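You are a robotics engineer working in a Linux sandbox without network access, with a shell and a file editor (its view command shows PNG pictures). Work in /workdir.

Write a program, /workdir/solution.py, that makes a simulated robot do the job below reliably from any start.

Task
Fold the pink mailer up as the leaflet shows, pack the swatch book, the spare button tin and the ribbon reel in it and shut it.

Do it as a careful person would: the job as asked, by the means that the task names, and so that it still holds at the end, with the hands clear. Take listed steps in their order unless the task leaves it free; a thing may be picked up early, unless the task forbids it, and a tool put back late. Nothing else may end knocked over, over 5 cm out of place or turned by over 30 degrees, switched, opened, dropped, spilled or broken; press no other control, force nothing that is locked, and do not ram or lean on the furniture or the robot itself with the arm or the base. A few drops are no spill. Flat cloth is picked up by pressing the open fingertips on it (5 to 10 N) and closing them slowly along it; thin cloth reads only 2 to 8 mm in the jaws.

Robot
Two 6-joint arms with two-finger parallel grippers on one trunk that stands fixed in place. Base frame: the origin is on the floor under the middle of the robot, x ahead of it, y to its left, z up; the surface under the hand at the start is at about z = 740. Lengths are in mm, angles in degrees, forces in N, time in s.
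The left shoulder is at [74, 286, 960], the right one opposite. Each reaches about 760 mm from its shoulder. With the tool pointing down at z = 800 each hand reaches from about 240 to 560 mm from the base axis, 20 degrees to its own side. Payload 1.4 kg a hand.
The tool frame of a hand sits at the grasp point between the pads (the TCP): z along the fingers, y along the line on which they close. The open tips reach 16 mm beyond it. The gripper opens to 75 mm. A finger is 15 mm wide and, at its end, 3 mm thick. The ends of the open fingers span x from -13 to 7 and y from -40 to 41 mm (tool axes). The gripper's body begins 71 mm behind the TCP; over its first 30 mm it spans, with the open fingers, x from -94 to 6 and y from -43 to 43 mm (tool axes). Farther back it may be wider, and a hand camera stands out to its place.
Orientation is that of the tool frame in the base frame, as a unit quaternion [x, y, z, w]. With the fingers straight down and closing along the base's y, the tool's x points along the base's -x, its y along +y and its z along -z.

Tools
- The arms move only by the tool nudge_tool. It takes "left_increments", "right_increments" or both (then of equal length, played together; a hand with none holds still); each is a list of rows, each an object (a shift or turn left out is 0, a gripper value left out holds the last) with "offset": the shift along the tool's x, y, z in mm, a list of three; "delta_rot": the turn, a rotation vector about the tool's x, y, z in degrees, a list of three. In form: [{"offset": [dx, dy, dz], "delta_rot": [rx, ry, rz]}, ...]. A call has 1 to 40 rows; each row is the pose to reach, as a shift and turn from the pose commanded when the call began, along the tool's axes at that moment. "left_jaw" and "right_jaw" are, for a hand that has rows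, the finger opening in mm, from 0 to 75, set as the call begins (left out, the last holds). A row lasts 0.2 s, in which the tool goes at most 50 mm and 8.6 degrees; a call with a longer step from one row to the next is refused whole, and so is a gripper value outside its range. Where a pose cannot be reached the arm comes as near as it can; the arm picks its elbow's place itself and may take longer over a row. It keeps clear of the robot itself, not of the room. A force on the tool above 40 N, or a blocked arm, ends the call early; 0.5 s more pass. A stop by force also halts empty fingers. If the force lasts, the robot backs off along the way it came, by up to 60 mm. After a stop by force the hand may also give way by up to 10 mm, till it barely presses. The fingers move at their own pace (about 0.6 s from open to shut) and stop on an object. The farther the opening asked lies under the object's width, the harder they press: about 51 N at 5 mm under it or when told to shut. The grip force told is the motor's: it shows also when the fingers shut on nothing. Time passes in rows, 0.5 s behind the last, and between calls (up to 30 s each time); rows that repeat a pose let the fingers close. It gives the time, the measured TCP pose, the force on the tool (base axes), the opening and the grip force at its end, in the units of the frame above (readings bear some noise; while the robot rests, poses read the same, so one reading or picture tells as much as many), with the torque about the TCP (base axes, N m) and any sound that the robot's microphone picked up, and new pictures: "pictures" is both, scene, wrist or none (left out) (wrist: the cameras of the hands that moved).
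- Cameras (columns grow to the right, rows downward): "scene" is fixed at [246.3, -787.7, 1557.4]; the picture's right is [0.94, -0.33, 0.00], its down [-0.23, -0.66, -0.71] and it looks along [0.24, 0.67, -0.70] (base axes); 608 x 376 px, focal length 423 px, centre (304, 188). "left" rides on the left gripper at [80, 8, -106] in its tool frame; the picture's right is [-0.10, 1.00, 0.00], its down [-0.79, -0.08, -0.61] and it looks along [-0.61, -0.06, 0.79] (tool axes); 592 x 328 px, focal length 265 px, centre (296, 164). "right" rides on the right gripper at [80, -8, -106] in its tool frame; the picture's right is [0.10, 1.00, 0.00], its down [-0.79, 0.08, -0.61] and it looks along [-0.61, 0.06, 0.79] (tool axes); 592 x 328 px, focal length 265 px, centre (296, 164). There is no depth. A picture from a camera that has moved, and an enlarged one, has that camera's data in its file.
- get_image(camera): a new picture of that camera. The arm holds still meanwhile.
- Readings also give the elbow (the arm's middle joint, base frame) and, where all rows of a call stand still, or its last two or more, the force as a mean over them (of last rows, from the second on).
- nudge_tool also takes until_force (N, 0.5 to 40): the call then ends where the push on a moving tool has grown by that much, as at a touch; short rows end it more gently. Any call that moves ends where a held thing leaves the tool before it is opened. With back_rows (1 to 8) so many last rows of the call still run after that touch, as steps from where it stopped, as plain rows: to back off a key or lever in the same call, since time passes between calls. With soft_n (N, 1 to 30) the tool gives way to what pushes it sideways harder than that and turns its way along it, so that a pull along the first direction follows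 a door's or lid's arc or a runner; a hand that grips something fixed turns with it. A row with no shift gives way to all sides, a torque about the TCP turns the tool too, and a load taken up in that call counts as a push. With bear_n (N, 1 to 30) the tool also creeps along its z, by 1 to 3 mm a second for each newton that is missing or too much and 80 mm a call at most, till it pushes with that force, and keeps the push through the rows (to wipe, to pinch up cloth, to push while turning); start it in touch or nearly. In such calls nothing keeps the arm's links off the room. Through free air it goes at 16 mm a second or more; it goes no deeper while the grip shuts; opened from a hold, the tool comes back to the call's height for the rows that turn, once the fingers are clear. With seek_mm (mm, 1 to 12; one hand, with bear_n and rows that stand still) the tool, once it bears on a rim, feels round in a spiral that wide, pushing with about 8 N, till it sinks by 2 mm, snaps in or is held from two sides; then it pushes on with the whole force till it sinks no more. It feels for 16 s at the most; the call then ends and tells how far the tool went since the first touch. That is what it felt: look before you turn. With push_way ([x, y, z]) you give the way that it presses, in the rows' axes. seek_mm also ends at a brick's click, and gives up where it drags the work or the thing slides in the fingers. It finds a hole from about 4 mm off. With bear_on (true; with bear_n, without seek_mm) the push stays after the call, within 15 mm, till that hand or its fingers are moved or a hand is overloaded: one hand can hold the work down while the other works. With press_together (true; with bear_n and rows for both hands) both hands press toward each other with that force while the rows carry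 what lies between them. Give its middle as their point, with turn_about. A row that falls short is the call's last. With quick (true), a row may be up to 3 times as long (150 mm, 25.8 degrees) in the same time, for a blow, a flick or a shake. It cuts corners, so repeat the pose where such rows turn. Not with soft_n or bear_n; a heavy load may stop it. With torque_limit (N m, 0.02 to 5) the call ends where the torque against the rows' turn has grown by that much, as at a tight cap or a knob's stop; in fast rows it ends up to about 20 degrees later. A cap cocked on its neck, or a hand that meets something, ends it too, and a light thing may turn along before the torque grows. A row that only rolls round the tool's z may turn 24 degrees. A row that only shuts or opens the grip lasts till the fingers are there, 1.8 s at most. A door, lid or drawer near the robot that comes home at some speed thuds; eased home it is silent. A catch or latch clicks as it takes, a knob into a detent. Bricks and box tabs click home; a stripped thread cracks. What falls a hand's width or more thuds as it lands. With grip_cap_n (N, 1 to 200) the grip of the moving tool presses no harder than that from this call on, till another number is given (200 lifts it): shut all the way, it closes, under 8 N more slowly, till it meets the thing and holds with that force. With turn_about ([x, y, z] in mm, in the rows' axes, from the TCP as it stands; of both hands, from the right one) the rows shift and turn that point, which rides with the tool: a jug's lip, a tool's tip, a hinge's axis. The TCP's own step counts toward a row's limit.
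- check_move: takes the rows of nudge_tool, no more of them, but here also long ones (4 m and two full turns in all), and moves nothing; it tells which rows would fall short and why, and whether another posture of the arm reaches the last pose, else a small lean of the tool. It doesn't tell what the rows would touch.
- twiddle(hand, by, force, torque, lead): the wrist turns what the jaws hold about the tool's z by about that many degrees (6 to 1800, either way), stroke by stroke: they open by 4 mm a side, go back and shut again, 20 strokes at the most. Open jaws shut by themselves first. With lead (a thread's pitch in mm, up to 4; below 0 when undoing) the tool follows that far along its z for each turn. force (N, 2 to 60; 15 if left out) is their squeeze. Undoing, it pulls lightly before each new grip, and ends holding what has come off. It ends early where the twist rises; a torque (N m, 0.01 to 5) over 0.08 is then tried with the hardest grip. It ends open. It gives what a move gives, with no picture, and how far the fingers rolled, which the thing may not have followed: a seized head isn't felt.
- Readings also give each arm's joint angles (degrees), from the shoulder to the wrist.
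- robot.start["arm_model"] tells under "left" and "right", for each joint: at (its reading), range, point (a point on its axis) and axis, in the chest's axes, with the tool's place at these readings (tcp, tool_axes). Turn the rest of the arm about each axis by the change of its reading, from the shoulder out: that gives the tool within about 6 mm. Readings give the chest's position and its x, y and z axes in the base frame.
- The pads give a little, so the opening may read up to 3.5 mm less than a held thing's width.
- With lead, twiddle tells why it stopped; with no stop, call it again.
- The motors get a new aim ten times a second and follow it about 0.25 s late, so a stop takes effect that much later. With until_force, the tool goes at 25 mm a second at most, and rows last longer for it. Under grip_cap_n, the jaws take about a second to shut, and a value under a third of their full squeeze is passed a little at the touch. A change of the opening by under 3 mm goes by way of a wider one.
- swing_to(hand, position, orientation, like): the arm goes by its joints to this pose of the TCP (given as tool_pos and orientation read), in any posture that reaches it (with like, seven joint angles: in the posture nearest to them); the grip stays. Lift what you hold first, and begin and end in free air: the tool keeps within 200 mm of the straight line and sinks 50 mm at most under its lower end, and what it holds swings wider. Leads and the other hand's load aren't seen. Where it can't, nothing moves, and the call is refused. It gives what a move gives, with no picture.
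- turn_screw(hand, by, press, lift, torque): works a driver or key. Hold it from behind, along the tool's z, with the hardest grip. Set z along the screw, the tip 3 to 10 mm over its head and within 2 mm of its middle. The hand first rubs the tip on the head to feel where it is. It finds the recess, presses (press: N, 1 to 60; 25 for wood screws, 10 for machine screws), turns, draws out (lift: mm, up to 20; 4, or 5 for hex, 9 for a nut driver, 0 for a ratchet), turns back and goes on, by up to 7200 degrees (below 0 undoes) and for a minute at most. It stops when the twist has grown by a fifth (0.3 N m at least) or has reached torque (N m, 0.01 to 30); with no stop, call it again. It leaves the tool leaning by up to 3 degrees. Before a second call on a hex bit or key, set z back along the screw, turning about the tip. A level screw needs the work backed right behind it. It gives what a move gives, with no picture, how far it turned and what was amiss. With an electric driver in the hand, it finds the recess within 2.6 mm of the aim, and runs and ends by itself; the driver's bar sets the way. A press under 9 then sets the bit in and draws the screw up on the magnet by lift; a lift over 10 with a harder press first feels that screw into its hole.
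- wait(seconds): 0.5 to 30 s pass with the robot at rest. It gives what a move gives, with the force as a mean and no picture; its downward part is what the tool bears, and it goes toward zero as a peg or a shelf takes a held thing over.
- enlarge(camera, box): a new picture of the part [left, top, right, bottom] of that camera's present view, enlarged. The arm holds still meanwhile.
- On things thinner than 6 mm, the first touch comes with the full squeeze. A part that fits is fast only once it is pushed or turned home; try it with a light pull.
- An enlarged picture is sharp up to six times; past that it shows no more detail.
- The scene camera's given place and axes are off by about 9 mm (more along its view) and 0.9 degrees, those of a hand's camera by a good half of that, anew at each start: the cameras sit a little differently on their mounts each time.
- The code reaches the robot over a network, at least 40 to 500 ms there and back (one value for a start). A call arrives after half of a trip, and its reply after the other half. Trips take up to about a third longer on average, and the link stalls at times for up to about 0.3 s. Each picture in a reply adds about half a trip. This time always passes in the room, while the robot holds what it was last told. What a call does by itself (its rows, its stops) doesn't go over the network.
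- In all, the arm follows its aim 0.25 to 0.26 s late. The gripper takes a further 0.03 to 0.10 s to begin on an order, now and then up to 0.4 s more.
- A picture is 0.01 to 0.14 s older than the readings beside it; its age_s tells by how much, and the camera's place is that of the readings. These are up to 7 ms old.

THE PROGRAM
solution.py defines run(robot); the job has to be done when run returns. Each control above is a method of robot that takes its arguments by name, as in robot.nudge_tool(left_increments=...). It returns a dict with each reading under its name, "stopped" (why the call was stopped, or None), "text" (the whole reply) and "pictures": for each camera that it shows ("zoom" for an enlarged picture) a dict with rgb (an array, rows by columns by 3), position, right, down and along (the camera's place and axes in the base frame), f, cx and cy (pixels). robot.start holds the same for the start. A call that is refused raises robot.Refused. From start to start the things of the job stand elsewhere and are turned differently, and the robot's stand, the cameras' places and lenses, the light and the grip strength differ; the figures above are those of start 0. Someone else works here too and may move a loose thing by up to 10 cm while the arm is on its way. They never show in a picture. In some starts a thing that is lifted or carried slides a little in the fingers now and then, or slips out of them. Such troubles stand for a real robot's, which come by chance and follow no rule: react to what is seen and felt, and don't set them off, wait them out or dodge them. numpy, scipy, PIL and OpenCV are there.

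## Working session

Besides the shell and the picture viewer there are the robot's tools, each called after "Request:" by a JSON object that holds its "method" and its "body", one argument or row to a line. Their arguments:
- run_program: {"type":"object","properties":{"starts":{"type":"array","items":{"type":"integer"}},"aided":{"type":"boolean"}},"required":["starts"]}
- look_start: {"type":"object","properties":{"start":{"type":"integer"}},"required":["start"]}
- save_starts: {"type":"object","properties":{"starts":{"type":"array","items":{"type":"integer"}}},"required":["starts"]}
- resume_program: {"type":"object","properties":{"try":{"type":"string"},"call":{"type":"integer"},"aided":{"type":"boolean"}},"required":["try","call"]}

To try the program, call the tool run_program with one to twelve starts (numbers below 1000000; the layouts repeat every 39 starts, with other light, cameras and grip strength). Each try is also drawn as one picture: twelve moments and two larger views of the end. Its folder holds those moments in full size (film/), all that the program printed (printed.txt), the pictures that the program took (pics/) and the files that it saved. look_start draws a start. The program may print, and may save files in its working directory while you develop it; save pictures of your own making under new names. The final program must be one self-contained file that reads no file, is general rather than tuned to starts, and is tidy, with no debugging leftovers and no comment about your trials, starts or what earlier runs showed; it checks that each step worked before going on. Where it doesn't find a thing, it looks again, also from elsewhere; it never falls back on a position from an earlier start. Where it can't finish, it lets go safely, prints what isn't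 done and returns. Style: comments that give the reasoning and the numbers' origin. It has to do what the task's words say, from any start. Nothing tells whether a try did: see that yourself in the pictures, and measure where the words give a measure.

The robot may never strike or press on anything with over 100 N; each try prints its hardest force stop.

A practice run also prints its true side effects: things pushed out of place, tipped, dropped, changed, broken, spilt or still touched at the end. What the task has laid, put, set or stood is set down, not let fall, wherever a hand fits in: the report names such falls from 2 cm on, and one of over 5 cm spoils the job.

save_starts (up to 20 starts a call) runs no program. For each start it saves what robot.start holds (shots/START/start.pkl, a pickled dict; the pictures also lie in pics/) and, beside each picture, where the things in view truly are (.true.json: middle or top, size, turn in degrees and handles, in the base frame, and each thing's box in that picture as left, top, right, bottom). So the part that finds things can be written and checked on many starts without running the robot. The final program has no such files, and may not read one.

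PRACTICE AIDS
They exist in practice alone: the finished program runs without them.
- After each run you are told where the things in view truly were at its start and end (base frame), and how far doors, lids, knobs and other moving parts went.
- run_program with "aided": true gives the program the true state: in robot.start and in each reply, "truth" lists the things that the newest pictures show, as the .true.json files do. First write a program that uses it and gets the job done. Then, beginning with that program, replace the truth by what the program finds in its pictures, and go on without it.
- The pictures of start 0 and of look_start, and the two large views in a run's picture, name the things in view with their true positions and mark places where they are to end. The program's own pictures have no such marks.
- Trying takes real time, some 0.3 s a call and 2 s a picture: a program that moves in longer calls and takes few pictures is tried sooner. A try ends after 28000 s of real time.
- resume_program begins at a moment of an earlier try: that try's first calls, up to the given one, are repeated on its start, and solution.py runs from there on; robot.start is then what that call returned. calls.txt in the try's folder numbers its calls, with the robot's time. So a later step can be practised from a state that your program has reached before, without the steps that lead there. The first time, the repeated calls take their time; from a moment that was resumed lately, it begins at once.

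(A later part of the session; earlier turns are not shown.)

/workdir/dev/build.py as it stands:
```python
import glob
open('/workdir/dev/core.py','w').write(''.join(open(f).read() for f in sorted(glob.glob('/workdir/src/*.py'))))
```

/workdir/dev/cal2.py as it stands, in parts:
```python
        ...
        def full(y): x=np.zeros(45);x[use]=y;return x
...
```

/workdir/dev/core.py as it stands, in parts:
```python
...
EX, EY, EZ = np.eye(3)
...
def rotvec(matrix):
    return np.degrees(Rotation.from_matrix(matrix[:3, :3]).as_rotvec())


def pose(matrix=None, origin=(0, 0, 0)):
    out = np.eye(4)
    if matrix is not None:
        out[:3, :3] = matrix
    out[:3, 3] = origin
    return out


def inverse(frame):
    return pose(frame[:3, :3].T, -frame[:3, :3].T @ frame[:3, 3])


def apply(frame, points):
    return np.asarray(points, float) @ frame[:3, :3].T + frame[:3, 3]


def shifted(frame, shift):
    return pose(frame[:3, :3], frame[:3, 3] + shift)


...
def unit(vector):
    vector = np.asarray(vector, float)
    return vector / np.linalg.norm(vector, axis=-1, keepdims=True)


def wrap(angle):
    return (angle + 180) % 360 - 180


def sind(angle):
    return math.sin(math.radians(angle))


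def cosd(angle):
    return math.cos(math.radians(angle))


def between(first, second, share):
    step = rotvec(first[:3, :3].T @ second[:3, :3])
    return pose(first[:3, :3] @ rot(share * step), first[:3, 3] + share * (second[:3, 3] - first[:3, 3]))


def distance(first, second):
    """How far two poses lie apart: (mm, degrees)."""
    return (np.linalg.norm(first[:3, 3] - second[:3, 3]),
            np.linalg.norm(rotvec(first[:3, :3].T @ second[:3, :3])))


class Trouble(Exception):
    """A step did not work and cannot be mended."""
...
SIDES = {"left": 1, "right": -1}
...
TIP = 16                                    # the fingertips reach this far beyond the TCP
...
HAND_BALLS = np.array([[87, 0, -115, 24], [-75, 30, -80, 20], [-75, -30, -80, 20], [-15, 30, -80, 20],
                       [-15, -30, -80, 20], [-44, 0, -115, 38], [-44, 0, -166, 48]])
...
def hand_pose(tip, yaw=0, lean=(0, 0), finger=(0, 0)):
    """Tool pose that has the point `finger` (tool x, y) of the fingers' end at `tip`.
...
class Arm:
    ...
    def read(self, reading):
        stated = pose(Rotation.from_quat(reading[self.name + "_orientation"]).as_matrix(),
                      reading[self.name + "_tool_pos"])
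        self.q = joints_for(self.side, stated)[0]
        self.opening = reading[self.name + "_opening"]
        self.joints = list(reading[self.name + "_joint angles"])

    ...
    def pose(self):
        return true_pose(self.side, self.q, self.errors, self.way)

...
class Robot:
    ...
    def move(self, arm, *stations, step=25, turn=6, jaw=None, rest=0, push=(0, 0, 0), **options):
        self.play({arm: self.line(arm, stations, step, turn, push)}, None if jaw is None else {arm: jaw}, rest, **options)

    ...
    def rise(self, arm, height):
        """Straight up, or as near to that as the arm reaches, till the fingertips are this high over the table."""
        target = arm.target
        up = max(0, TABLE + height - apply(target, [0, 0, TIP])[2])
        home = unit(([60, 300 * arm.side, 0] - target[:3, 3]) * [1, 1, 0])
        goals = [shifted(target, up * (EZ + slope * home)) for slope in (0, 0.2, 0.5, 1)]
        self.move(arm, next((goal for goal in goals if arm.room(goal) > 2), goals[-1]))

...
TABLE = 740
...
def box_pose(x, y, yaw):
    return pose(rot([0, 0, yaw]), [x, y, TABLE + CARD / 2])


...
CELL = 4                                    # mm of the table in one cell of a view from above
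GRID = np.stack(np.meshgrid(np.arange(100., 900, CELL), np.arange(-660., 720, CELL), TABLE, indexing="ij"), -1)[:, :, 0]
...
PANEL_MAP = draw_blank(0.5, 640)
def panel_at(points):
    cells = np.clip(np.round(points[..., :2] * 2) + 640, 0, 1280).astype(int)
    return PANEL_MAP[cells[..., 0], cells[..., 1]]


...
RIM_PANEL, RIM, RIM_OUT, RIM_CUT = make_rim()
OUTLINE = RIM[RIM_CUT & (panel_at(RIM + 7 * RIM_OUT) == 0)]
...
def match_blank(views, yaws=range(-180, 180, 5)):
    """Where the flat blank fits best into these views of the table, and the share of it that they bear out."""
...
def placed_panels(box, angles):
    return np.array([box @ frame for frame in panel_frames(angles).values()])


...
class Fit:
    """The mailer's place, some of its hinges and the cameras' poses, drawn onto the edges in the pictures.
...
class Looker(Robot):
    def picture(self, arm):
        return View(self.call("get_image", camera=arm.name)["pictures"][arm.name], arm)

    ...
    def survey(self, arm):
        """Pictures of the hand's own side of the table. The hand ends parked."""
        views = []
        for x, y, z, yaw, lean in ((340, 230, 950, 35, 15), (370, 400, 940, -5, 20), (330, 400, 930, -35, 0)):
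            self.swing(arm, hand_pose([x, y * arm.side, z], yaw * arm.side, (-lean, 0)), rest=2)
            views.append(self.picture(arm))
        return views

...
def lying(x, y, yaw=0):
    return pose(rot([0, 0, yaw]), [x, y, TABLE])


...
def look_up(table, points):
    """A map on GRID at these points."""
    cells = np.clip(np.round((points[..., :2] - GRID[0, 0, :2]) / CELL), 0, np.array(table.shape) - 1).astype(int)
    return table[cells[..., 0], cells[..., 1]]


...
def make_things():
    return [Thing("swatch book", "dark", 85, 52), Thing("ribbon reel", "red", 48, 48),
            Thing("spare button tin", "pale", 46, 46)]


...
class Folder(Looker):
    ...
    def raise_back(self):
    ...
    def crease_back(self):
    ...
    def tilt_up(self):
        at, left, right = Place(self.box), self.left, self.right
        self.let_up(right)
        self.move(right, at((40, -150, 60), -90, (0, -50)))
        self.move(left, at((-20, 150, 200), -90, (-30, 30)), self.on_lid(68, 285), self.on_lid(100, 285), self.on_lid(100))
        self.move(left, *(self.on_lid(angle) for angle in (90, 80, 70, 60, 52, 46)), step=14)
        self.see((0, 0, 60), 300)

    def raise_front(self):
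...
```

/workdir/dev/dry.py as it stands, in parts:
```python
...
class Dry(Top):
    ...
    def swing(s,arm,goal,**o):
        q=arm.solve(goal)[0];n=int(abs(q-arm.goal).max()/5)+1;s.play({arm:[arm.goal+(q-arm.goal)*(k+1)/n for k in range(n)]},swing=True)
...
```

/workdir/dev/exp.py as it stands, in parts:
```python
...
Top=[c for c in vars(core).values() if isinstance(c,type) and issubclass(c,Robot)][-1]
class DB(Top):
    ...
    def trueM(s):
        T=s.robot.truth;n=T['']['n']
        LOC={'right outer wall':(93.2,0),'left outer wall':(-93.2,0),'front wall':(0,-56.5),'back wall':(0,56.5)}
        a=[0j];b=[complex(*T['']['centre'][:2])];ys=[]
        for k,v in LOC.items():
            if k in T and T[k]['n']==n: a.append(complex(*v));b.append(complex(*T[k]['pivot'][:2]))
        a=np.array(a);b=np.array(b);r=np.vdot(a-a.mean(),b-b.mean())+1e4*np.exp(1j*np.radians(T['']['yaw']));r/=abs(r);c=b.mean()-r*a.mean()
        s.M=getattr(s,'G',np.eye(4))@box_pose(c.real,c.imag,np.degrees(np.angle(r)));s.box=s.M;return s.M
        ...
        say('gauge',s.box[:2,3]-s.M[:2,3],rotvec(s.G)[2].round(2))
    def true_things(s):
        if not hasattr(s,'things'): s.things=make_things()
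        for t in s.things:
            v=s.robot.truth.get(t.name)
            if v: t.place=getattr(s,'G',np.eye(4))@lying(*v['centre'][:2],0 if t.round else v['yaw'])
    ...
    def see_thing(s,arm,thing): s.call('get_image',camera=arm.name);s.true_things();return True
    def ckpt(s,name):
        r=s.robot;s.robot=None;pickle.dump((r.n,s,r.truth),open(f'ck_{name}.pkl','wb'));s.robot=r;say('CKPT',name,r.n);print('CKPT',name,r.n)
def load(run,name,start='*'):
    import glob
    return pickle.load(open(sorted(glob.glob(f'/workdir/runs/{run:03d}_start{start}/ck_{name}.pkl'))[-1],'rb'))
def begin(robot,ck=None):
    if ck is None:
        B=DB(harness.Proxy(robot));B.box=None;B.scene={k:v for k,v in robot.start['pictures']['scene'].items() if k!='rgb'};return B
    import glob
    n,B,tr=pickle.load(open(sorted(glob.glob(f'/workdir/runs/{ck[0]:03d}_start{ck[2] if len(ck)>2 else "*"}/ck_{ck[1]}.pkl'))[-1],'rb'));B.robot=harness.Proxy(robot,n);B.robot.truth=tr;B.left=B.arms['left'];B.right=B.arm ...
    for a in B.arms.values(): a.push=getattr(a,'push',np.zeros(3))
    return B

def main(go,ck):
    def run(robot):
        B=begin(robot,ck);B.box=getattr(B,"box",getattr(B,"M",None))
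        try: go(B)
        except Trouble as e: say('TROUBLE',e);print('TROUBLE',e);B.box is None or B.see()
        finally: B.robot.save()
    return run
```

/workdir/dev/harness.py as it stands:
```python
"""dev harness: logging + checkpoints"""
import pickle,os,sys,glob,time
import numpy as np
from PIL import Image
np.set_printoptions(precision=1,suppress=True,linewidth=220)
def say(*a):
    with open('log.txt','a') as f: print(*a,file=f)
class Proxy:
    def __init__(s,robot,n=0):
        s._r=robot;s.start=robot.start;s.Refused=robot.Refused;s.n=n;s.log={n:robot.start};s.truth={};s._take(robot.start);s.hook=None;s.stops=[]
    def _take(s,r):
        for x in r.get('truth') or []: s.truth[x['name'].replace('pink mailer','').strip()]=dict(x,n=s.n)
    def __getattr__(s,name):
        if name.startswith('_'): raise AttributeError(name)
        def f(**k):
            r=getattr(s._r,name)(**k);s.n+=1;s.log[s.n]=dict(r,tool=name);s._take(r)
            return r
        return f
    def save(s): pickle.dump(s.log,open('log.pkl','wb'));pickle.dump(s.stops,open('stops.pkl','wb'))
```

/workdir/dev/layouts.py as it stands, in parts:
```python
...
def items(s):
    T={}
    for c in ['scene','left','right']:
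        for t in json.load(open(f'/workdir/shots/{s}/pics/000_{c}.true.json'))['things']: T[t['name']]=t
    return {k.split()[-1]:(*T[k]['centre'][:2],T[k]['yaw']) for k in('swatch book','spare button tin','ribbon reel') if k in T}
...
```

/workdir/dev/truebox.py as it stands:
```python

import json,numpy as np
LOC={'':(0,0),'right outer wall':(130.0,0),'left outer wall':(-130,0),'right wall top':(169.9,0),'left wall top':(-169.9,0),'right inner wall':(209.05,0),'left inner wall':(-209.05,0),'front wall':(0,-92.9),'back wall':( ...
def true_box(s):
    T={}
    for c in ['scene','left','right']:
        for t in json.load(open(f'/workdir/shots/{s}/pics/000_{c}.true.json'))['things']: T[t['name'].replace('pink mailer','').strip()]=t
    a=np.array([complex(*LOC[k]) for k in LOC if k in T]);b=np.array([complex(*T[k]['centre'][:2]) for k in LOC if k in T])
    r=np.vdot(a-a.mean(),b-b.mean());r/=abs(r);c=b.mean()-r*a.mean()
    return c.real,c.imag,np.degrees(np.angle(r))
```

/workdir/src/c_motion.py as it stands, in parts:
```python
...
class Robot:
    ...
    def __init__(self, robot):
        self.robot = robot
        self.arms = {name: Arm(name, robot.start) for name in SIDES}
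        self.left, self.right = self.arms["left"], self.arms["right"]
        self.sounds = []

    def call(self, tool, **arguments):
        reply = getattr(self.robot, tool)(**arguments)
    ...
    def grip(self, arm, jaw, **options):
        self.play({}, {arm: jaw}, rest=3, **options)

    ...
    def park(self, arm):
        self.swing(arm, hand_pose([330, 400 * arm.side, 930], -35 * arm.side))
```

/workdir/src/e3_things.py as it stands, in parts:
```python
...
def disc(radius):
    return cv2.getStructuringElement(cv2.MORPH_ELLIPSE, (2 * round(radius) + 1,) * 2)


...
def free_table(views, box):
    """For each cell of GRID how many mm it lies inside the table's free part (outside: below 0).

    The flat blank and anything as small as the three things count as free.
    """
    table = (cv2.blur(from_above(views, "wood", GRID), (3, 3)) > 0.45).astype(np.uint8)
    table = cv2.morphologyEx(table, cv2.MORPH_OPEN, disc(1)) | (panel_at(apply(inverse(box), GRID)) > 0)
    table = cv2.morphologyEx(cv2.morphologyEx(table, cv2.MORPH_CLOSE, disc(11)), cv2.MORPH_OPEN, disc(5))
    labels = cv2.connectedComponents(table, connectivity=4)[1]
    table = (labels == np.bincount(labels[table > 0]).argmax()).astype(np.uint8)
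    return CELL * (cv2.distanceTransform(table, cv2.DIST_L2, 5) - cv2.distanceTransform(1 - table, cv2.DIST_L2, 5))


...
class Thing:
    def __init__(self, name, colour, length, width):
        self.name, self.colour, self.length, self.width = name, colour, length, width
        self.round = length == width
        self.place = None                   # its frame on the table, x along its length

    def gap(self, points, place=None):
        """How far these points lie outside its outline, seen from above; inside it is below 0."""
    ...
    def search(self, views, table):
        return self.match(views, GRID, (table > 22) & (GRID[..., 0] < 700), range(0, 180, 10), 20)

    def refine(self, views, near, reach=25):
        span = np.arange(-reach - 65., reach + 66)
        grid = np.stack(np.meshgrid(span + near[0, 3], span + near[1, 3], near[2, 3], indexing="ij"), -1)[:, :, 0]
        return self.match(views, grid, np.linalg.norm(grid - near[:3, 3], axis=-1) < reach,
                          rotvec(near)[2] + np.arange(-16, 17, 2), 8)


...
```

View /workdir/dev/a.png

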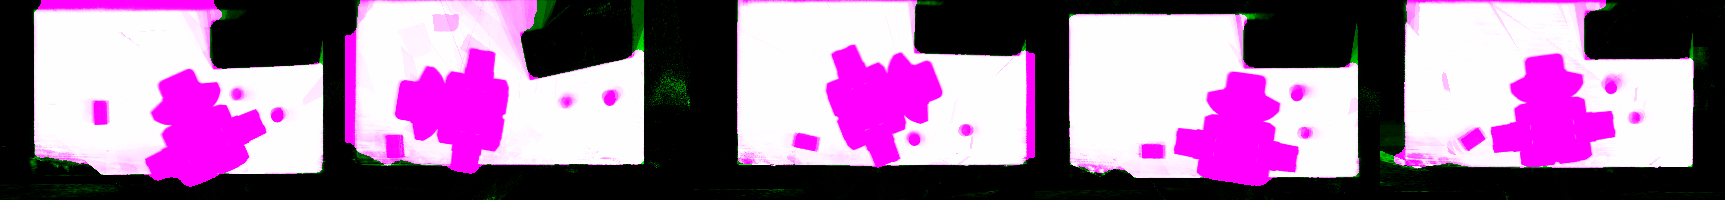

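```bash
cd /workdir; python3 - <<'E'
p='/workdir/src/e3_things.py';s=open(p).read()
s=s.replace("""    table = cv2.morphologyEx(cv2.morphologyEx(table, cv2.MORPH_CLOSE, disc(11)), cv2.MORPH_OPEN, disc(5))
""","""    table = cv2.morphologyEx(np.pad(table, 12), cv2.MORPH_CLOSE, disc(11))[12:-12, 12:-12]
    table = cv2.morphologyEx(table, cv2.MORPH_OPEN, disc(5))
""")
open(p,'w').write(s)
E
python3 dev/build.py; cd dev; cat > t3.py <<'E'
from dry import *
import io,contextlib,re
def test(b):
    D=Dry(box_pose(*b));f=io.StringIO()
    with contextlib.redirect_stdout(f):
        D.raise_back();D.crease_back();D.angles={'back':83};D.tilt_up();D.raise_front();
    w={}
    for l in f.getvalue().splitlines():
        for k,v in re.findall(r'(room|other|leaflet) (-?\d+)@',l):
            if int(v)<w.get(k,(99,))[0]: w[k]=(int(v),l.split()[0]+l.split()[1])
    print(b,w)
for b in [(405,125,-10),(430,125,-10),(405,90,-10),(405,160,-10),(405,125,-25),(405,125,5),(425,100,-22),(425,150,-22),(425,150,0),(425,100,0)]: test(b)
E
python3 t3.py
```

```text
(405, 125, -10) {}
(430, 125, -10) {}
(405, 90, -10) {}
(405, 160, -10) {}
(405, 125, -25) {'room': (-53, 'raise_back:1040l')}
(405, 125, 5) {'leaflet': (7, 'tilt_up:1074r')}
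(425, 100, -22) {'room': (-17, 'raise_back:1040l')}
(425, 150, -22) {'room': (-105, 'raise_back:1040l')}
(425, 150, 0) {'leaflet': (8, 'tilt_up:1074r')}
(425, 100, 0) {'leaflet': (7, 'raise_back:1030r')}
```

```bash
cd /workdir; cat > src/h_push.py <<'E'


# ---------------------------------------------------------------- pushing the flat blank into place

# The first folds need both the front wall and the far end of the lid in reach, and the blank clear of the stand.
FIRST_PLACE, FIRST_SLACK = np.array([412, 120, -9]), np.array([14, 28, 5])
STROKE_STEP, STROKE_STEPS = 18, 12


def place_of(box):
    return np.array([box[0, 3], box[1, 3], rotvec(box)[2]])


def moved(places, points):
    """Points of the blank (as complex numbers) when it lies at these places (x, y, yaw)."""
    return places[..., 0] + 1j * places[..., 1] + points * np.exp(1j * np.radians(places[..., 2]))


def plane(points):
    return np.stack([points.real, points.imag, np.full(points.shape, TABLE)], -1)


def make_strokes():
    """Pushes square to the blank's straight edges: the finger's path, and the blank's shift and turn on the way.

    A sheet that is pushed at r from the middle of its area turns by (r x f) / c^2 for each mm that it goes,
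    where c is the mean distance of its area from that middle.
    """
    area = (np.argwhere(PANEL_MAP > 0) - 640) @ [0.5, 0.5j]
    middle = area.mean()
    spread = np.abs(area - middle).mean()
    contacts, fingers, shifts, turns = [], [], [], []
    for point, out in zip(RIM[:, :2] @ [1, 1j], RIM_OUT[:, :2] @ [1, 1j]):
        card = panel_at(plane(point + out * np.array([-2 - 13j, -2 + 13j, 3 - 17j, 3 + 17j, 3, 26 - 17j, 26 + 17j]))) > 0
        if card[:2].all() and not card[2:].any() and all(abs(point - other) > 26 for other in contacts):
            contacts.append(point)
            spin = ((point - middle).conjugate() * -out).imag / spread ** 2 + 1e-9
            pole = middle - 1j * out / spin
            turn = np.exp(1j * np.sign(spin) * STROKE_STEP * np.arange(STROKE_STEPS + 1) / abs(point - pole))
            fingers.append(np.r_[point + 16 * out, pole + (point + 5 * out - pole) * turn[1:]])
            shifts.append(pole * (1 - turn[1:]))
            turns.append(np.angle(turn[1:], deg=True))
    return np.array(fingers), np.array(shifts), np.array(turns)


class PushPlanner:
    """Searches for the fewest strokes of one finger that bring the blank to its first place."""

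    def __init__(self, table, things):
        self.fingers, self.shifts, self.turns = make_strokes()
        loose = np.min([thing.gap(GRID) for thing in things], axis=0)
        far = GRID[..., 0] > 300            # nearer than this, what is not table is the air beyond its edge
        room = np.minimum(np.minimum(np.where(far, table, 99), loose + 8), GRID[..., 0] - 128)
        self.low = np.array([250, -200, -180])
        self.cell = np.array([8, 8, 3])
        places = np.stack(np.mgrid[250:600:8, -200:400:8, -180:180:3], -1)
        self.room = np.full(places.shape[:-1], 99.)
        for point in OUTLINE[::6, :2] @ [1, 1j]:
            self.room = np.minimum(self.room, look_up(room, plane(moved(places, point))))
        # A hand gets its fingertips down to the table within 585 mm of its shoulder, leaning by 30 degrees at most.
        self.reach = {side: (np.hypot(GRID[..., 0] - 60, GRID[..., 1] - 300 * side) < 585) & (GRID[..., 0] > 245)
                      & (side * GRID[..., 1] > -130) & (table > np.where(far, 55, 14)) & (loose > 35)
                      for side in SIDES.values()}

    def cells(self, places):
        places = np.concatenate([places[..., :2], wrap(places[..., 2:])], -1)
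        cells = np.clip(np.round((places - self.low) / self.cell), 0, np.array(self.room.shape) - 1).astype(int)
        return np.ravel_multi_index(np.moveaxis(cells, -1, 0), self.room.shape)

    @staticmethod
    def off(places):
        """How far places are from the first place, in units of its slack."""
        gap = places - FIRST_PLACE
        return np.abs(np.concatenate([gap[..., :2], wrap(gap[..., 2:])], -1)) / FIRST_SLACK

    def first_stroke(self, place):
        """The first stroke of the best plan: the side of the hand, the finger's path and where the blank ends."""
        least = min(self.room.flat[self.cells(place)] - 4, 14)
        places, costs, firsts, best = place[None], np.zeros(1), None, (np.inf, None)
        reached = np.full(self.room.size, np.inf)
        for _ in range(14):
            here = places[:, None, None]
            shift = moved(here, self.shifts)
            after = np.stack([shift.real, shift.imag, here[..., 2] + self.turns], -1)
            cells, fingers = self.cells(after), plane(moved(here, self.fingers))
            room = self.room.flat[cells]
            hands = {side: np.logical_and.accumulate(look_up(reach, fingers), -1)[..., 1:]
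                     for side, reach in self.reach.items()}
            allowed = np.logical_and.accumulate(room > least, -1) & (hands[1] | hands[-1])
            cost = costs[:, None, None] + 1 + np.cumsum(0.02 + 0.012 * np.maximum(30 - room, 0), -1)
            chosen = np.argwhere(allowed & (cost < reached[cells]))
            if firsts is None:
                start = hands, fingers[0], after[0]
            firsts = chosen[:, 1:] if firsts is None else firsts[chosen[:, 0]]
            places, costs, cells = (table[tuple(chosen.T)] for table in (after, cost, cells))
            off = self.off(places)
            final = np.where(off.max(1) < 0.6, costs + off.max(1), np.inf)
            if len(final) and final.min() < best[0]:
                best = final.min(), firsts[final.argmin()]
            if not len(final) or best[0] < costs.min() + 1:
                break
            # Keep the most promising plans, but only one in each neighbourhood, so that detours stay among them.
            order = np.argsort(costs + np.linalg.norm(off * FIRST_SLACK / [90, 90, 22], axis=1))
            order = order[np.sort(np.unique(np.round(places[order] / [24, 24, 7]) @ [1, 1e2, 1e4], return_index=True)[1])]
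            places, costs, firsts = (table[order[:1200]] for table in (places, costs, firsts))
            reached[cells[order[:1200]]] = costs
        if best[1] is None:
            raise Trouble("there is no room to push the mailer to where it can be folded")
        (hands, fingers, after), (contact, last) = start, best[1]
        path = fingers[contact, :last + 2]
        side = max((side for side in hands if hands[side][0, contact, last]), key=lambda side: side * path[:, 1].mean())
        return side, path, after[contact, last]


class Pusher(Packer):
    def stroke(self, arm, path):
        """Slide the shut fingertips along the table; 3 N keep them down although the arm's height is 2 mm in doubt."""
        x, y = path[:, :2].mean(0) - [60, 300 * arm.side]
        bearing, inward = math.degrees(math.atan2(y, x)), -unit([x, y])

        def merit(choice):
            hands = [hand_pose(point, *choice) for point in (path[0], path[len(path) // 2], path[-1])]
            room = min(arm.room(shifted(hand, up * EZ)) for hand in hands for up in (0, 45))
            return min(room, 12) - np.linalg.norm(choice[1]) / 8 - abs(choice[0] - bearing) / 100

        style = max(((bearing + turn, lean * inward) for turn in (-90, -45, 0, 45, 90) for lean in (-10, 0, 12, 22, 32)),
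                    key=merit)
        hands = [hand_pose(point, *style) for point in path]
        ways = unit(np.diff(path, axis=0))
        self.swing(arm, shifted(hands[0], 45 * EZ), jaws={arm: 0})
        self.move(arm, shifted(hands[0], 10 * EZ))
        self.move(arm, (hands[0], -3 * EZ), *((hand, way - 3 * EZ) for hand, way in zip(hands[1:], ways)),
                  (shifted(hands[-1], 3 * EZ - 7 * ways[-1]), 0 * EZ), shifted(hands[-1], 22 * EZ - 9 * ways[-1]), step=9)
        self.rise(arm, 45)

    def watch(self, arm):
        self.swing(arm, hand_pose([330, 300 * arm.side, 940], -55 * arm.side), jaws={arm: 75}, rest=2)

    def find_flat(self):
        """Both hands watch the flat blank from its sides."""
        views = [self.picture(arm) for arm in self.arms.values()]
        fit = Fit(views, match_blank(views)[0], {}, {"box": (15, 5), "camera": (0.2, 1)}, (14, 8, 4, 3, 3))
        if fit.met.sum() < 200 or fit.share < 0.7:
            raise Trouble("the mailer does not lie flat where the hands can see it")
        self.box = fit.box

    def push_into_place(self):
        planner = PushPlanner(self.table, self.things)
        for arm in self.arms.values():
            self.watch(arm)
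        for _ in range(30):
            self.find_flat()
            if planner.off(place_of(self.box)).max() < 1:
                return
            side, path, self.expected = planner.first_stroke(place_of(self.box))
            arm = self.left if side > 0 else self.right
            self.stroke(arm, path)
            self.watch(arm)
        raise Trouble("the mailer could not be pushed to where it can be folded")
E
python3 dev/build.py; cd dev; cat > t3.py <<'E'
from dry import *
from truebox import true_box
import time
# worst-case-ish leaflets
LX={16:510,2:560,8:560,32:640}
T=make_things()
for t,p in zip(T,[(300,520,0),(370,-430,0),(280,-430,0)]): t.place=lying(*p)
rng=np.random.default_rng(0)
print(make_strokes()[0].shape)
for s in (0,1,3,7,9,10,16,24,25,29,32,34,38):
    lx=LX.get(s,635);free=((GRID[...,0]>205)&(abs(GRID[...,1]-50)<560)&~((GRID[...,0]>lx)&(GRID[...,1]<-60+40*(s in LX)))).astype('u1')
    tab=CELL*(cv2.distanceTransform(free,cv2.DIST_L2,5)-cv2.distanceTransform(1-free,cv2.DIST_L2,5))
    t0=time.time();P=PushPlanner(tab,T);p=np.array(true_box(s));o=[];t1=time.time()
    try:
      while P.off(p).max()>1 and len(o)<20:
        side,path,q=P.first_stroke(p);k=len(path)/12;p=q+rng.normal(size=3)*[3+6*k,3+6*k,1+2*k];o.append(f"{'rl'[side>0]}{len(path)-1}:{q[0]:.0f},{q[1]:.0f},{q[2]:.0f}")
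    except Trouble as e: o.append('FAIL')
    print(s,round(t1-t0,1),round(time.time()-t1,1),*o)
E
python3 t3.py
```

```text
(41, 13)
0 2.1 0.2 r4:337,-103,-53 r12:405,83,-39 l8:411,128,-10
1 1.9 0.6 r12:330,181,-80 r12:403,181,-41 l6:408,275,-38 l11:412,115,-12
3 2.0 0.3 r3:383,-31,-35 r12:396,164,-21 l4:424,187,-10 l4:409,113,-8
7 1.8 0.1 l9:479,128,41 l9:436,164,13 l7:406,119,-9
9 2.0 0.4 r12:350,49,-57 r7:410,73,-34 l6:408,122,-8
10 1.8 2.6 r3:462,62,-161 r6:415,161,-158 l12:330,182,-117 l9:349,218,-90 r12:418,201,-48 l10:411,127,-14
16 1.8 0.0 r2:409,136,-10
24 2.5 2.2 r8:400,255,-162 l11:468,217,-118 l12:373,171,-73 r7:416,190,-51 l9:430,241,-21 l5:393,160,-17 l2:410,129,-9
25 2.1 2.0 r11:430,139,131 l2:438,125,127 l12:507,99,87 l9:506,149,61 r12:430,164,25 l8:401,112,2 l5:422,186,-6 l4:410,118,-10
29 2.0 0.6 r12:316,107,-88 r12:408,116,-45 l5:411,85,-27 r2:420,108,-25 l4:413,135,-11
32 1.9 0.0 l3:420,220,-9 l6:409,120,-7
34 2.1 2.2 r10:396,251,-164 l9:417,287,-134 l12:365,165,-95 l11:429,193,-61 l11:414,102,-20 l4:411,128,-8
38 1.8 2.3 r3:419,116,-156 r4:392,181,-157 r12:427,227,-119 l12:353,185,-74 r10:414,184,-47 l10:432,114,-9 l1:416,124,-7
```

```bash
cd /workdir; cat > src/g_items.py <<'E'


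# ---------------------------------------------------------------- the three things

# Where each thing goes on the mailer's floor: x, the y at which it is lowered and that to which it is slid, and
# the lean that keeps the gripper's body off the upright lid. The fingers need 51 mm to a side wall, the tuck
# flap 5 mm behind the front wall.
BERTHS = {"swatch book": (-30, 3, 3, 20), "ribbon reel": (30, 20, 29, 32), "spare button tin": (30, -25, -17, 16)}
ASIDE = {1: (300, 520), -1: (320, -440)}    # beyond all that the blank and the hands sweep while they fold


def grasp_of(yaw, lean):
    """The hand in a thing's frame. It leans to its camera's side only, so that both fingertips stay level."""
    return hand_pose((0, 0, 3 + lean / 10), yaw, (-lean * cosd(yaw), -lean * sind(yaw)))


class Packer(Folder):
    def find_things(self, views):
        self.table, self.things = free_table(views, self.box), make_things()
        for thing in self.things:
            place, score = thing.search(views, self.table)
            thing.place = thing.refine(views, place)[0] if score > 0.5 else None
        for thing in self.things:
            if thing.place is None:
                self.seek(thing, self.arms.values())
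            thing.arm = self.left if thing.place[1, 3] > 0 else self.right

    def seek(self, thing, arms):
        """Look for a thing all over the table."""
        for arm in arms:
            self.grip(arm, 75)
            views = self.survey(arm)
            place, score = thing.search(views, self.table)
            if score > 0.5:
                thing.place = thing.refine(views, place)[0]
                return
        raise Trouble(f"the {thing.name} was not found")

    def clearance(self, hand):
        """How far the hand stays from the mailer and from the leaflet, which leans back by 30 degrees."""
        balls = apply(hand, HAND_BALLS[:, :3])
        frames = placed_panels(self.box, self.angles)[RIM_PANEL - 1]
        rim = np.einsum("nij,nj->ni", frames[:, :3, :3], RIM) + frames[:, :3, 3]
        feet = balls - 0.45 * (balls[:, 2:] - TABLE) * EX
        room = np.where(feet[:, 0] > 450, look_up(self.table, feet), 99)
        return (np.minimum(room, np.linalg.norm(balls[:, None] - rim, axis=2).min(1)) - HAND_BALLS[:, 3]).min()

    def best_grasp(self, thing, place, leans):
        """The grasp that leaves the most room to the arm and the fingers, and its merit (below 0: none will do)."""
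        others = [other for other in self.things if other is not thing]
        prints = np.array([[x, y * (thing.width / 2 + 11), TIP] for x in (-20, -7, 6) for y in (-1, 1)])

        def merit(yaw, lean):
            hand = place @ grasp_of(yaw, lean)
            fingers = apply(hand, prints)
            free = min([other.gap(fingers).min() for other in others] + [self.clearance(hand), 15])
            room = min([thing.arm.room(shifted(hand, up * EZ)) for up in (0, 35, 70)] + [12])
            on_card = panel_at(apply(inverse(self.box), fingers)).any() and not self.angles
            return min(free + 3, 2 * room - 4) + 0.3 * (free + room) - lean / 5 - 4 * on_card

        best = max((merit(yaw, lean), yaw, lean) for yaw in range(0, 360, 15 if thing.round else 180) for lean in leans)
        return grasp_of(*best[1:]), best[0]

    def holds(self, thing):
        return abs(thing.arm.opening - thing.width + 1) < 5

    def take(self, thing, leans):
        """Pick a thing up, after a look from above and one from close by, since it may have been moved meanwhile."""
        arm = thing.arm
        for _ in range(8):
            grasp, _ = self.best_grasp(thing, thing.place, leans)
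            self.swing(arm, shifted(thing.place @ grasp, 70 * EZ), jaws={arm: 75}, rest=2)
            views = [self.picture(arm)]
            place, score = thing.refine(views, thing.place)
            if score > 0.6 and distance(place, thing.place)[0] < 15:
                thing.place = place
                self.move(arm, shifted(place @ grasp, 24 * EZ), rest=2)
                views.append(self.picture(arm))
                place, score = thing.refine(views[1:], thing.place)
                if score > 0.5 and distance(place, thing.place)[0] < 10:
                    thing.place = thing.refine(views, thing.place)[0]
                    hand = thing.place @ grasp
                    self.move(arm, shifted(hand, 20 * EZ), hand, jaw=thing.width + 20, step=6)
                    if arm.pose[2, 3] < hand[2, 3] + 7:
                        self.grip(arm, 0, grip_cap_n=25)
                        self.move(arm, shifted(hand, 24 * EZ), step=10)
                        if self.holds(thing):
                            return grasp
                    self.move(arm, arm.target, jaw=75, grip_cap_n=200)
            self.find_again(thing)
        raise Trouble(f"the {thing.name} could not be picked up")

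    def find_again(self, thing):
        arm = thing.arm
        self.rise(arm, 130)
        self.grip(arm, 75, grip_cap_n=200)
        views = [self.picture(arm)]
        place, score = thing.search(views, np.where(np.linalg.norm(GRID - arm.tip, axis=-1) < 300, self.table, 0))
        if score > 0.6:
            thing.place = thing.refine(views, place)[0]
        else:
            self.seek(thing, [arm])

    def free_spot(self, thing):
        """The place nearest to the side of the table where a thing has room and can be taken up again for packing."""
        arm, size = thing.arm, math.hypot(thing.length, thing.width) / 2 if not thing.round else thing.width / 2
        room = np.min([other.gap(GRID) - 22 for other in self.things if other is not thing] + [self.table], axis=0)
        card = (panel_at(apply(inverse(self.box), GRID)) == 0).astype(np.uint8)
        room = np.minimum(room, CELL * cv2.distanceTransform(card, cv2.DIST_L2, 5) - 10)
        far = np.linalg.norm(GRID[..., :2] - ASIDE[arm.side], axis=-1) + 20 * np.maximum(size + 15 - room, 0)
        return GRID.reshape(-1, 3)[far.argmin(), :2]

    def set_aside(self, thing):
        arm, lean = thing.arm, BERTHS[thing.name][3]
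        for _ in range(4):
            grasp = self.take(thing, (0, 12, 24, 36))
            spot = self.free_spot(thing)

            def merit(place):
                room = min(arm.room(between(thing.place, place, share) @ grasp) for share in (0.35, 0.7, 1))
                later = 0 if thing.round else min(self.best_grasp(thing, place, (lean,))[1], 15)
                return 3 * min(room, 8) + later - distance(place, thing.place)[1] / 50

            goal = max((lying(*spot, yaw) for yaw in range(0, 360, 15)), key=merit)
            self.move(arm, shifted(goal @ grasp, 24 * EZ))
            if self.holds(thing):
                self.move(arm, goal @ grasp, step=7)
                self.grip(arm, thing.width + 18, grip_cap_n=200)
                self.rise(arm, 70)
                thing.place = goal
                return
            self.find_again(thing)
        raise Trouble(f"the {thing.name} could not be moved out of the way")

    def clear_table(self):
        """The things lie where the flat blank has to go, so they are put by the table's sides first."""
        for thing in sorted(self.things, key=lambda thing: -abs(thing.place[1, 3])):
            x, y = thing.place[:2, 3] - ASIDE[thing.arm.side]
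            clear = y * thing.arm.side > (-75 if thing.round else -20) and x < 110
            if not clear or self.best_grasp(thing, thing.place, BERTHS[thing.name][3:])[1] < 8:
                self.set_aside(thing)
                self.park(thing.arm)
E
python3 - <<'E'
p='/workdir/src/e3_things.py';s=open(p).read()
s=s.replace("""        self.place = None                   # its frame on the table, x along its length
""","""        self.place = None                   # its frame on the table, x along its length
        self.arm = None                     # the arm on whose side it lies
""");open(p,'w').write(s)
p='/workdir/src/c_motion.py';s=open(p).read()
s=s.replace("        self.sounds = []\n","        self.sounds = []\n        self.box, self.angles = None, {}    # the mailer's frame and its hinges' angles, as far as they are known\n");open(p,'w').write(s)
p='/workdir/dev/exp.py';s=open(p).read()
a=s.index("    def true_things");b=s.index("    def ckpt")
s=s[:a]+'''    def cmp(s,tag=''):
        b=s.box;T=s.trueM();s.box=b;say(f'   {tag} box',place_of(b),'err',apply(inverse(T),b[:3,3])[:2],rotvec(inverse(T)@b)[2].round(1))
    def find_flat(s):
        Top.find_flat(s);s.cmp();hasattr(s,'expected') and say('   vs expected',place_of(s.box)-s.expected)
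    def picture(s,arm):
        v=Top.picture(s,arm);s.robot.views.append((s.robot.n,v.arm.name,v.q,v.way,v.arm.opening,s.box,dict(s.angles)));return v
    def take(s,t,l):
        say('   take',t.name,place_of(t.place));g=Top.take(s,t,l);v=s.robot.truth[t.name]
        say('   took',place_of(t.place),'true',place_of(s.G@lying(*v['centre'][:2],v['yaw'])),'lean',round(np.degrees(np.arccos(-g[2,2]))));return g
    def find_again(s,t): say('   AGAIN',t.name);Top.find_again(s,t)
'''+s[b:]
s=s.replace("    for a in B.arms.values(): a.push","    B.angles=getattr(B,'angles',{})\n    for a in B.arms.values(): a.push")
s=s.replace("def main(go,ck):\n    def run(robot):\n","def main(go,ck):\n    def run(robot):\n        nonlocal ck\n        if isinstance(ck,list):\n            import glob\n            q=robot.start['left_tool_pos'],robot.start['time_s']\n            ck=next((r,n,d.split('start')[-1]) for r,n in ck for d in glob.glob(f'/workdir/runs/{r:03d}_*') if os.path.exists(f'{d}/t_{n}') and abs(float(open(f'{d}/t_{n}').read())-q[1])<.02)\n")
s=s.replace("s.robot=r;say('CKPT'","s.robot=r;open(f't_{name}','w').write(str([v['time_s'] for v in r.log.values() if 'time_s' in v][-1]));say('CKPT'")
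open(p,'w').write(s)
p='/workdir/dev/harness.py';s=open(p).read()
s=s.replace("s.stops=[]","s.stops=[];s.views=[]").replace("pickle.dump(s.stops,open('stops.pkl','wb'))","pickle.dump(s.stops,open('stops.pkl','wb'));pickle.dump(s.views,open('views.pkl','wb'))")
open(p,'w').write(s)
E
python3 dev/build.py; cd dev; cat > t2.py <<'E'
from exp import *
import dry,time
np.set_printoptions(precision=0,suppress=True,linewidth=220)
for s in (0,8,10,29,33):
    n,B,tr=load(65,'cal',s);D=dry.Dry(B.box);t0=time.time();D.find_things(B.views)
    def take(t,leans):
        g,m=D.best_grasp(t,t.place,leans);print(s,t.name,place_of(t.place),'merit',round(m),'lean',round(np.degrees(np.arccos(-g[2,2]))));D.swing(t.arm,shifted(t.place@g,70*EZ));D.move(t.arm,t.place@g,shifted(t.place@g,24*EZ));return g
    D.take=take;D.holds=lambda t:True;D.clear_table();print('->',*[(place_of(t.place),round(D.best_grasp(t,t.place,BERTHS[t.name][3:])[1])) for t in D.things],round(time.time()-t0))
E
python3 t2.py
```

```text
0 ribbon reel [ 434. -392.    0.] merit 26 lean 0
0 swatch book [442. 315.   2.] merit 26 lean 0
0 spare button tin [ 505. -232.    0.] merit 26 lean 0
take:7 r leaflet 7@[195. 123.  72.]
take:7 r leaflet -30@[195. 123.   2.]
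set_aside:1505 r leaflet -6@[209. 102.  26.]
-> (array([332., 516.,   0.]), 21) (array([ 320., -440.,    0.]), 20) (array([ 320., -524.,    0.]), 23) 8
8 swatch book [310. 508.   4.] merit 26 lean 0
8 ribbon reel [ 501. -342.    0.] merit 26 lean 0
take:7 r leaflet 11@[ 139. -531.   72.]
take:7 r leaflet -26@[ 139. -531.    2.]
set_aside:1505 r leaflet 4@[ 121. -545.   26.]
8 spare button tin [ 475. -169.    0.] merit 26 lean 0
take:7 r leaflet -4@[  86. -365.    2.]
-> (array([316., 524.,  30.]), 22) (array([ 320., -440.,    0.]), 20) (array([ 320., -356.,    0.]), 23) 5
10 swatch book [327. 254.  78.] merit 26 lean 0
10 ribbon reel [ 340. -180.    0.] merit 26 lean 0
-> (array([304., 460., 105.]), 22) (array([ 312., -444.,    0.]), 20) (array([ 371., -382.,    0.]), 23) 5
29 spare button tin [ 360. -360.    0.] merit 26 lean 0
29 ribbon reel [ 519. -330.    0.] merit 26 lean 0
take:7 r leaflet -5@[207. 257.  72.]
take:7 r leaflet -42@[207. 257.   2.]
set_aside:1505 r leaflet -12@[219. 237.  26.]
29 swatch book [290. 250.  90.] merit 26 lean 0
-> (array([300., 512., 105.]), 22) (array([ 236., -440.,  -60.]), 20) (array([ 320., -440.,    0.]), 23) 5
33 swatch book [339. 345. 124.] merit 26 lean 0
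33 spare button tin [ 418. -306.    0.] merit 26 lean 0
33 ribbon reel [ 548. -207.    0.] merit 26 lean 0
take:7 r leaflet -23@[254. 148.  72.]
take:7 r leaflet -60@[254. 148.   2.]
set_aside:1505 r leaflet -29@[264. 125.  26.]
-> (array([300., 520., 120.]), 22) (array([ 320., -356.,    0.]), 20) (array([ 320., -440.,    0.]), 23) 5
```

```bash
cd /workdir; ls; wc -l src/*.py dev/*.py; cat solution.py
```

```text
bak
dev
pics
runs
shots
solution.py
src
start0
    76 src/a_geom.py
   172 src/b_arm.py
   137 src/c_motion.py
    62 src/d_blank.py
   227 src/e1_vision.py
   161 src/e2_calibrate.py
   117 src/e3_things.py
   428 src/f_ops.py
   142 src/g_items.py
   159 src/h_push.py
     2 dev/build.py
    16 dev/cal1.py
    36 dev/cal2.py
  1681 dev/core.py
    47 dev/dry.py
    11 dev/err.py
    84 dev/exp.py
    45 dev/expcal.py
    13 dev/fric.py
    21 dev/geom.py
     7 dev/gn.py
    19 dev/harness.py
    10 dev/layouts.py
    94 dev/lib0.py
    69 dev/model0.py
    18 dev/mont.py
    15 dev/over.py
    55 dev/plan.py
    16 dev/rect.py
    12 dev/rect2.py
    17 dev/sheet.py
    30 dev/show.py
    19 dev/t1.py
     8 dev/t2.py
    18 dev/t3.py
    27 dev/tipfit.py
    16 dev/tips.py
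    22 dev/tmpl.py
    10 dev/truebox.py
    88 dev/viz.py
  4207 total
import sys,time
sys.path.insert(0,'/workdir/dev')
from exp import *
def go(B):
    t=time.time();B.calibrate();B.gauge();print(len(B.misfit),np.sqrt((B.misfit**2).mean()).round(2),round(time.time()-t))
    B.ckpt('cal')
run=main(go,None)
```

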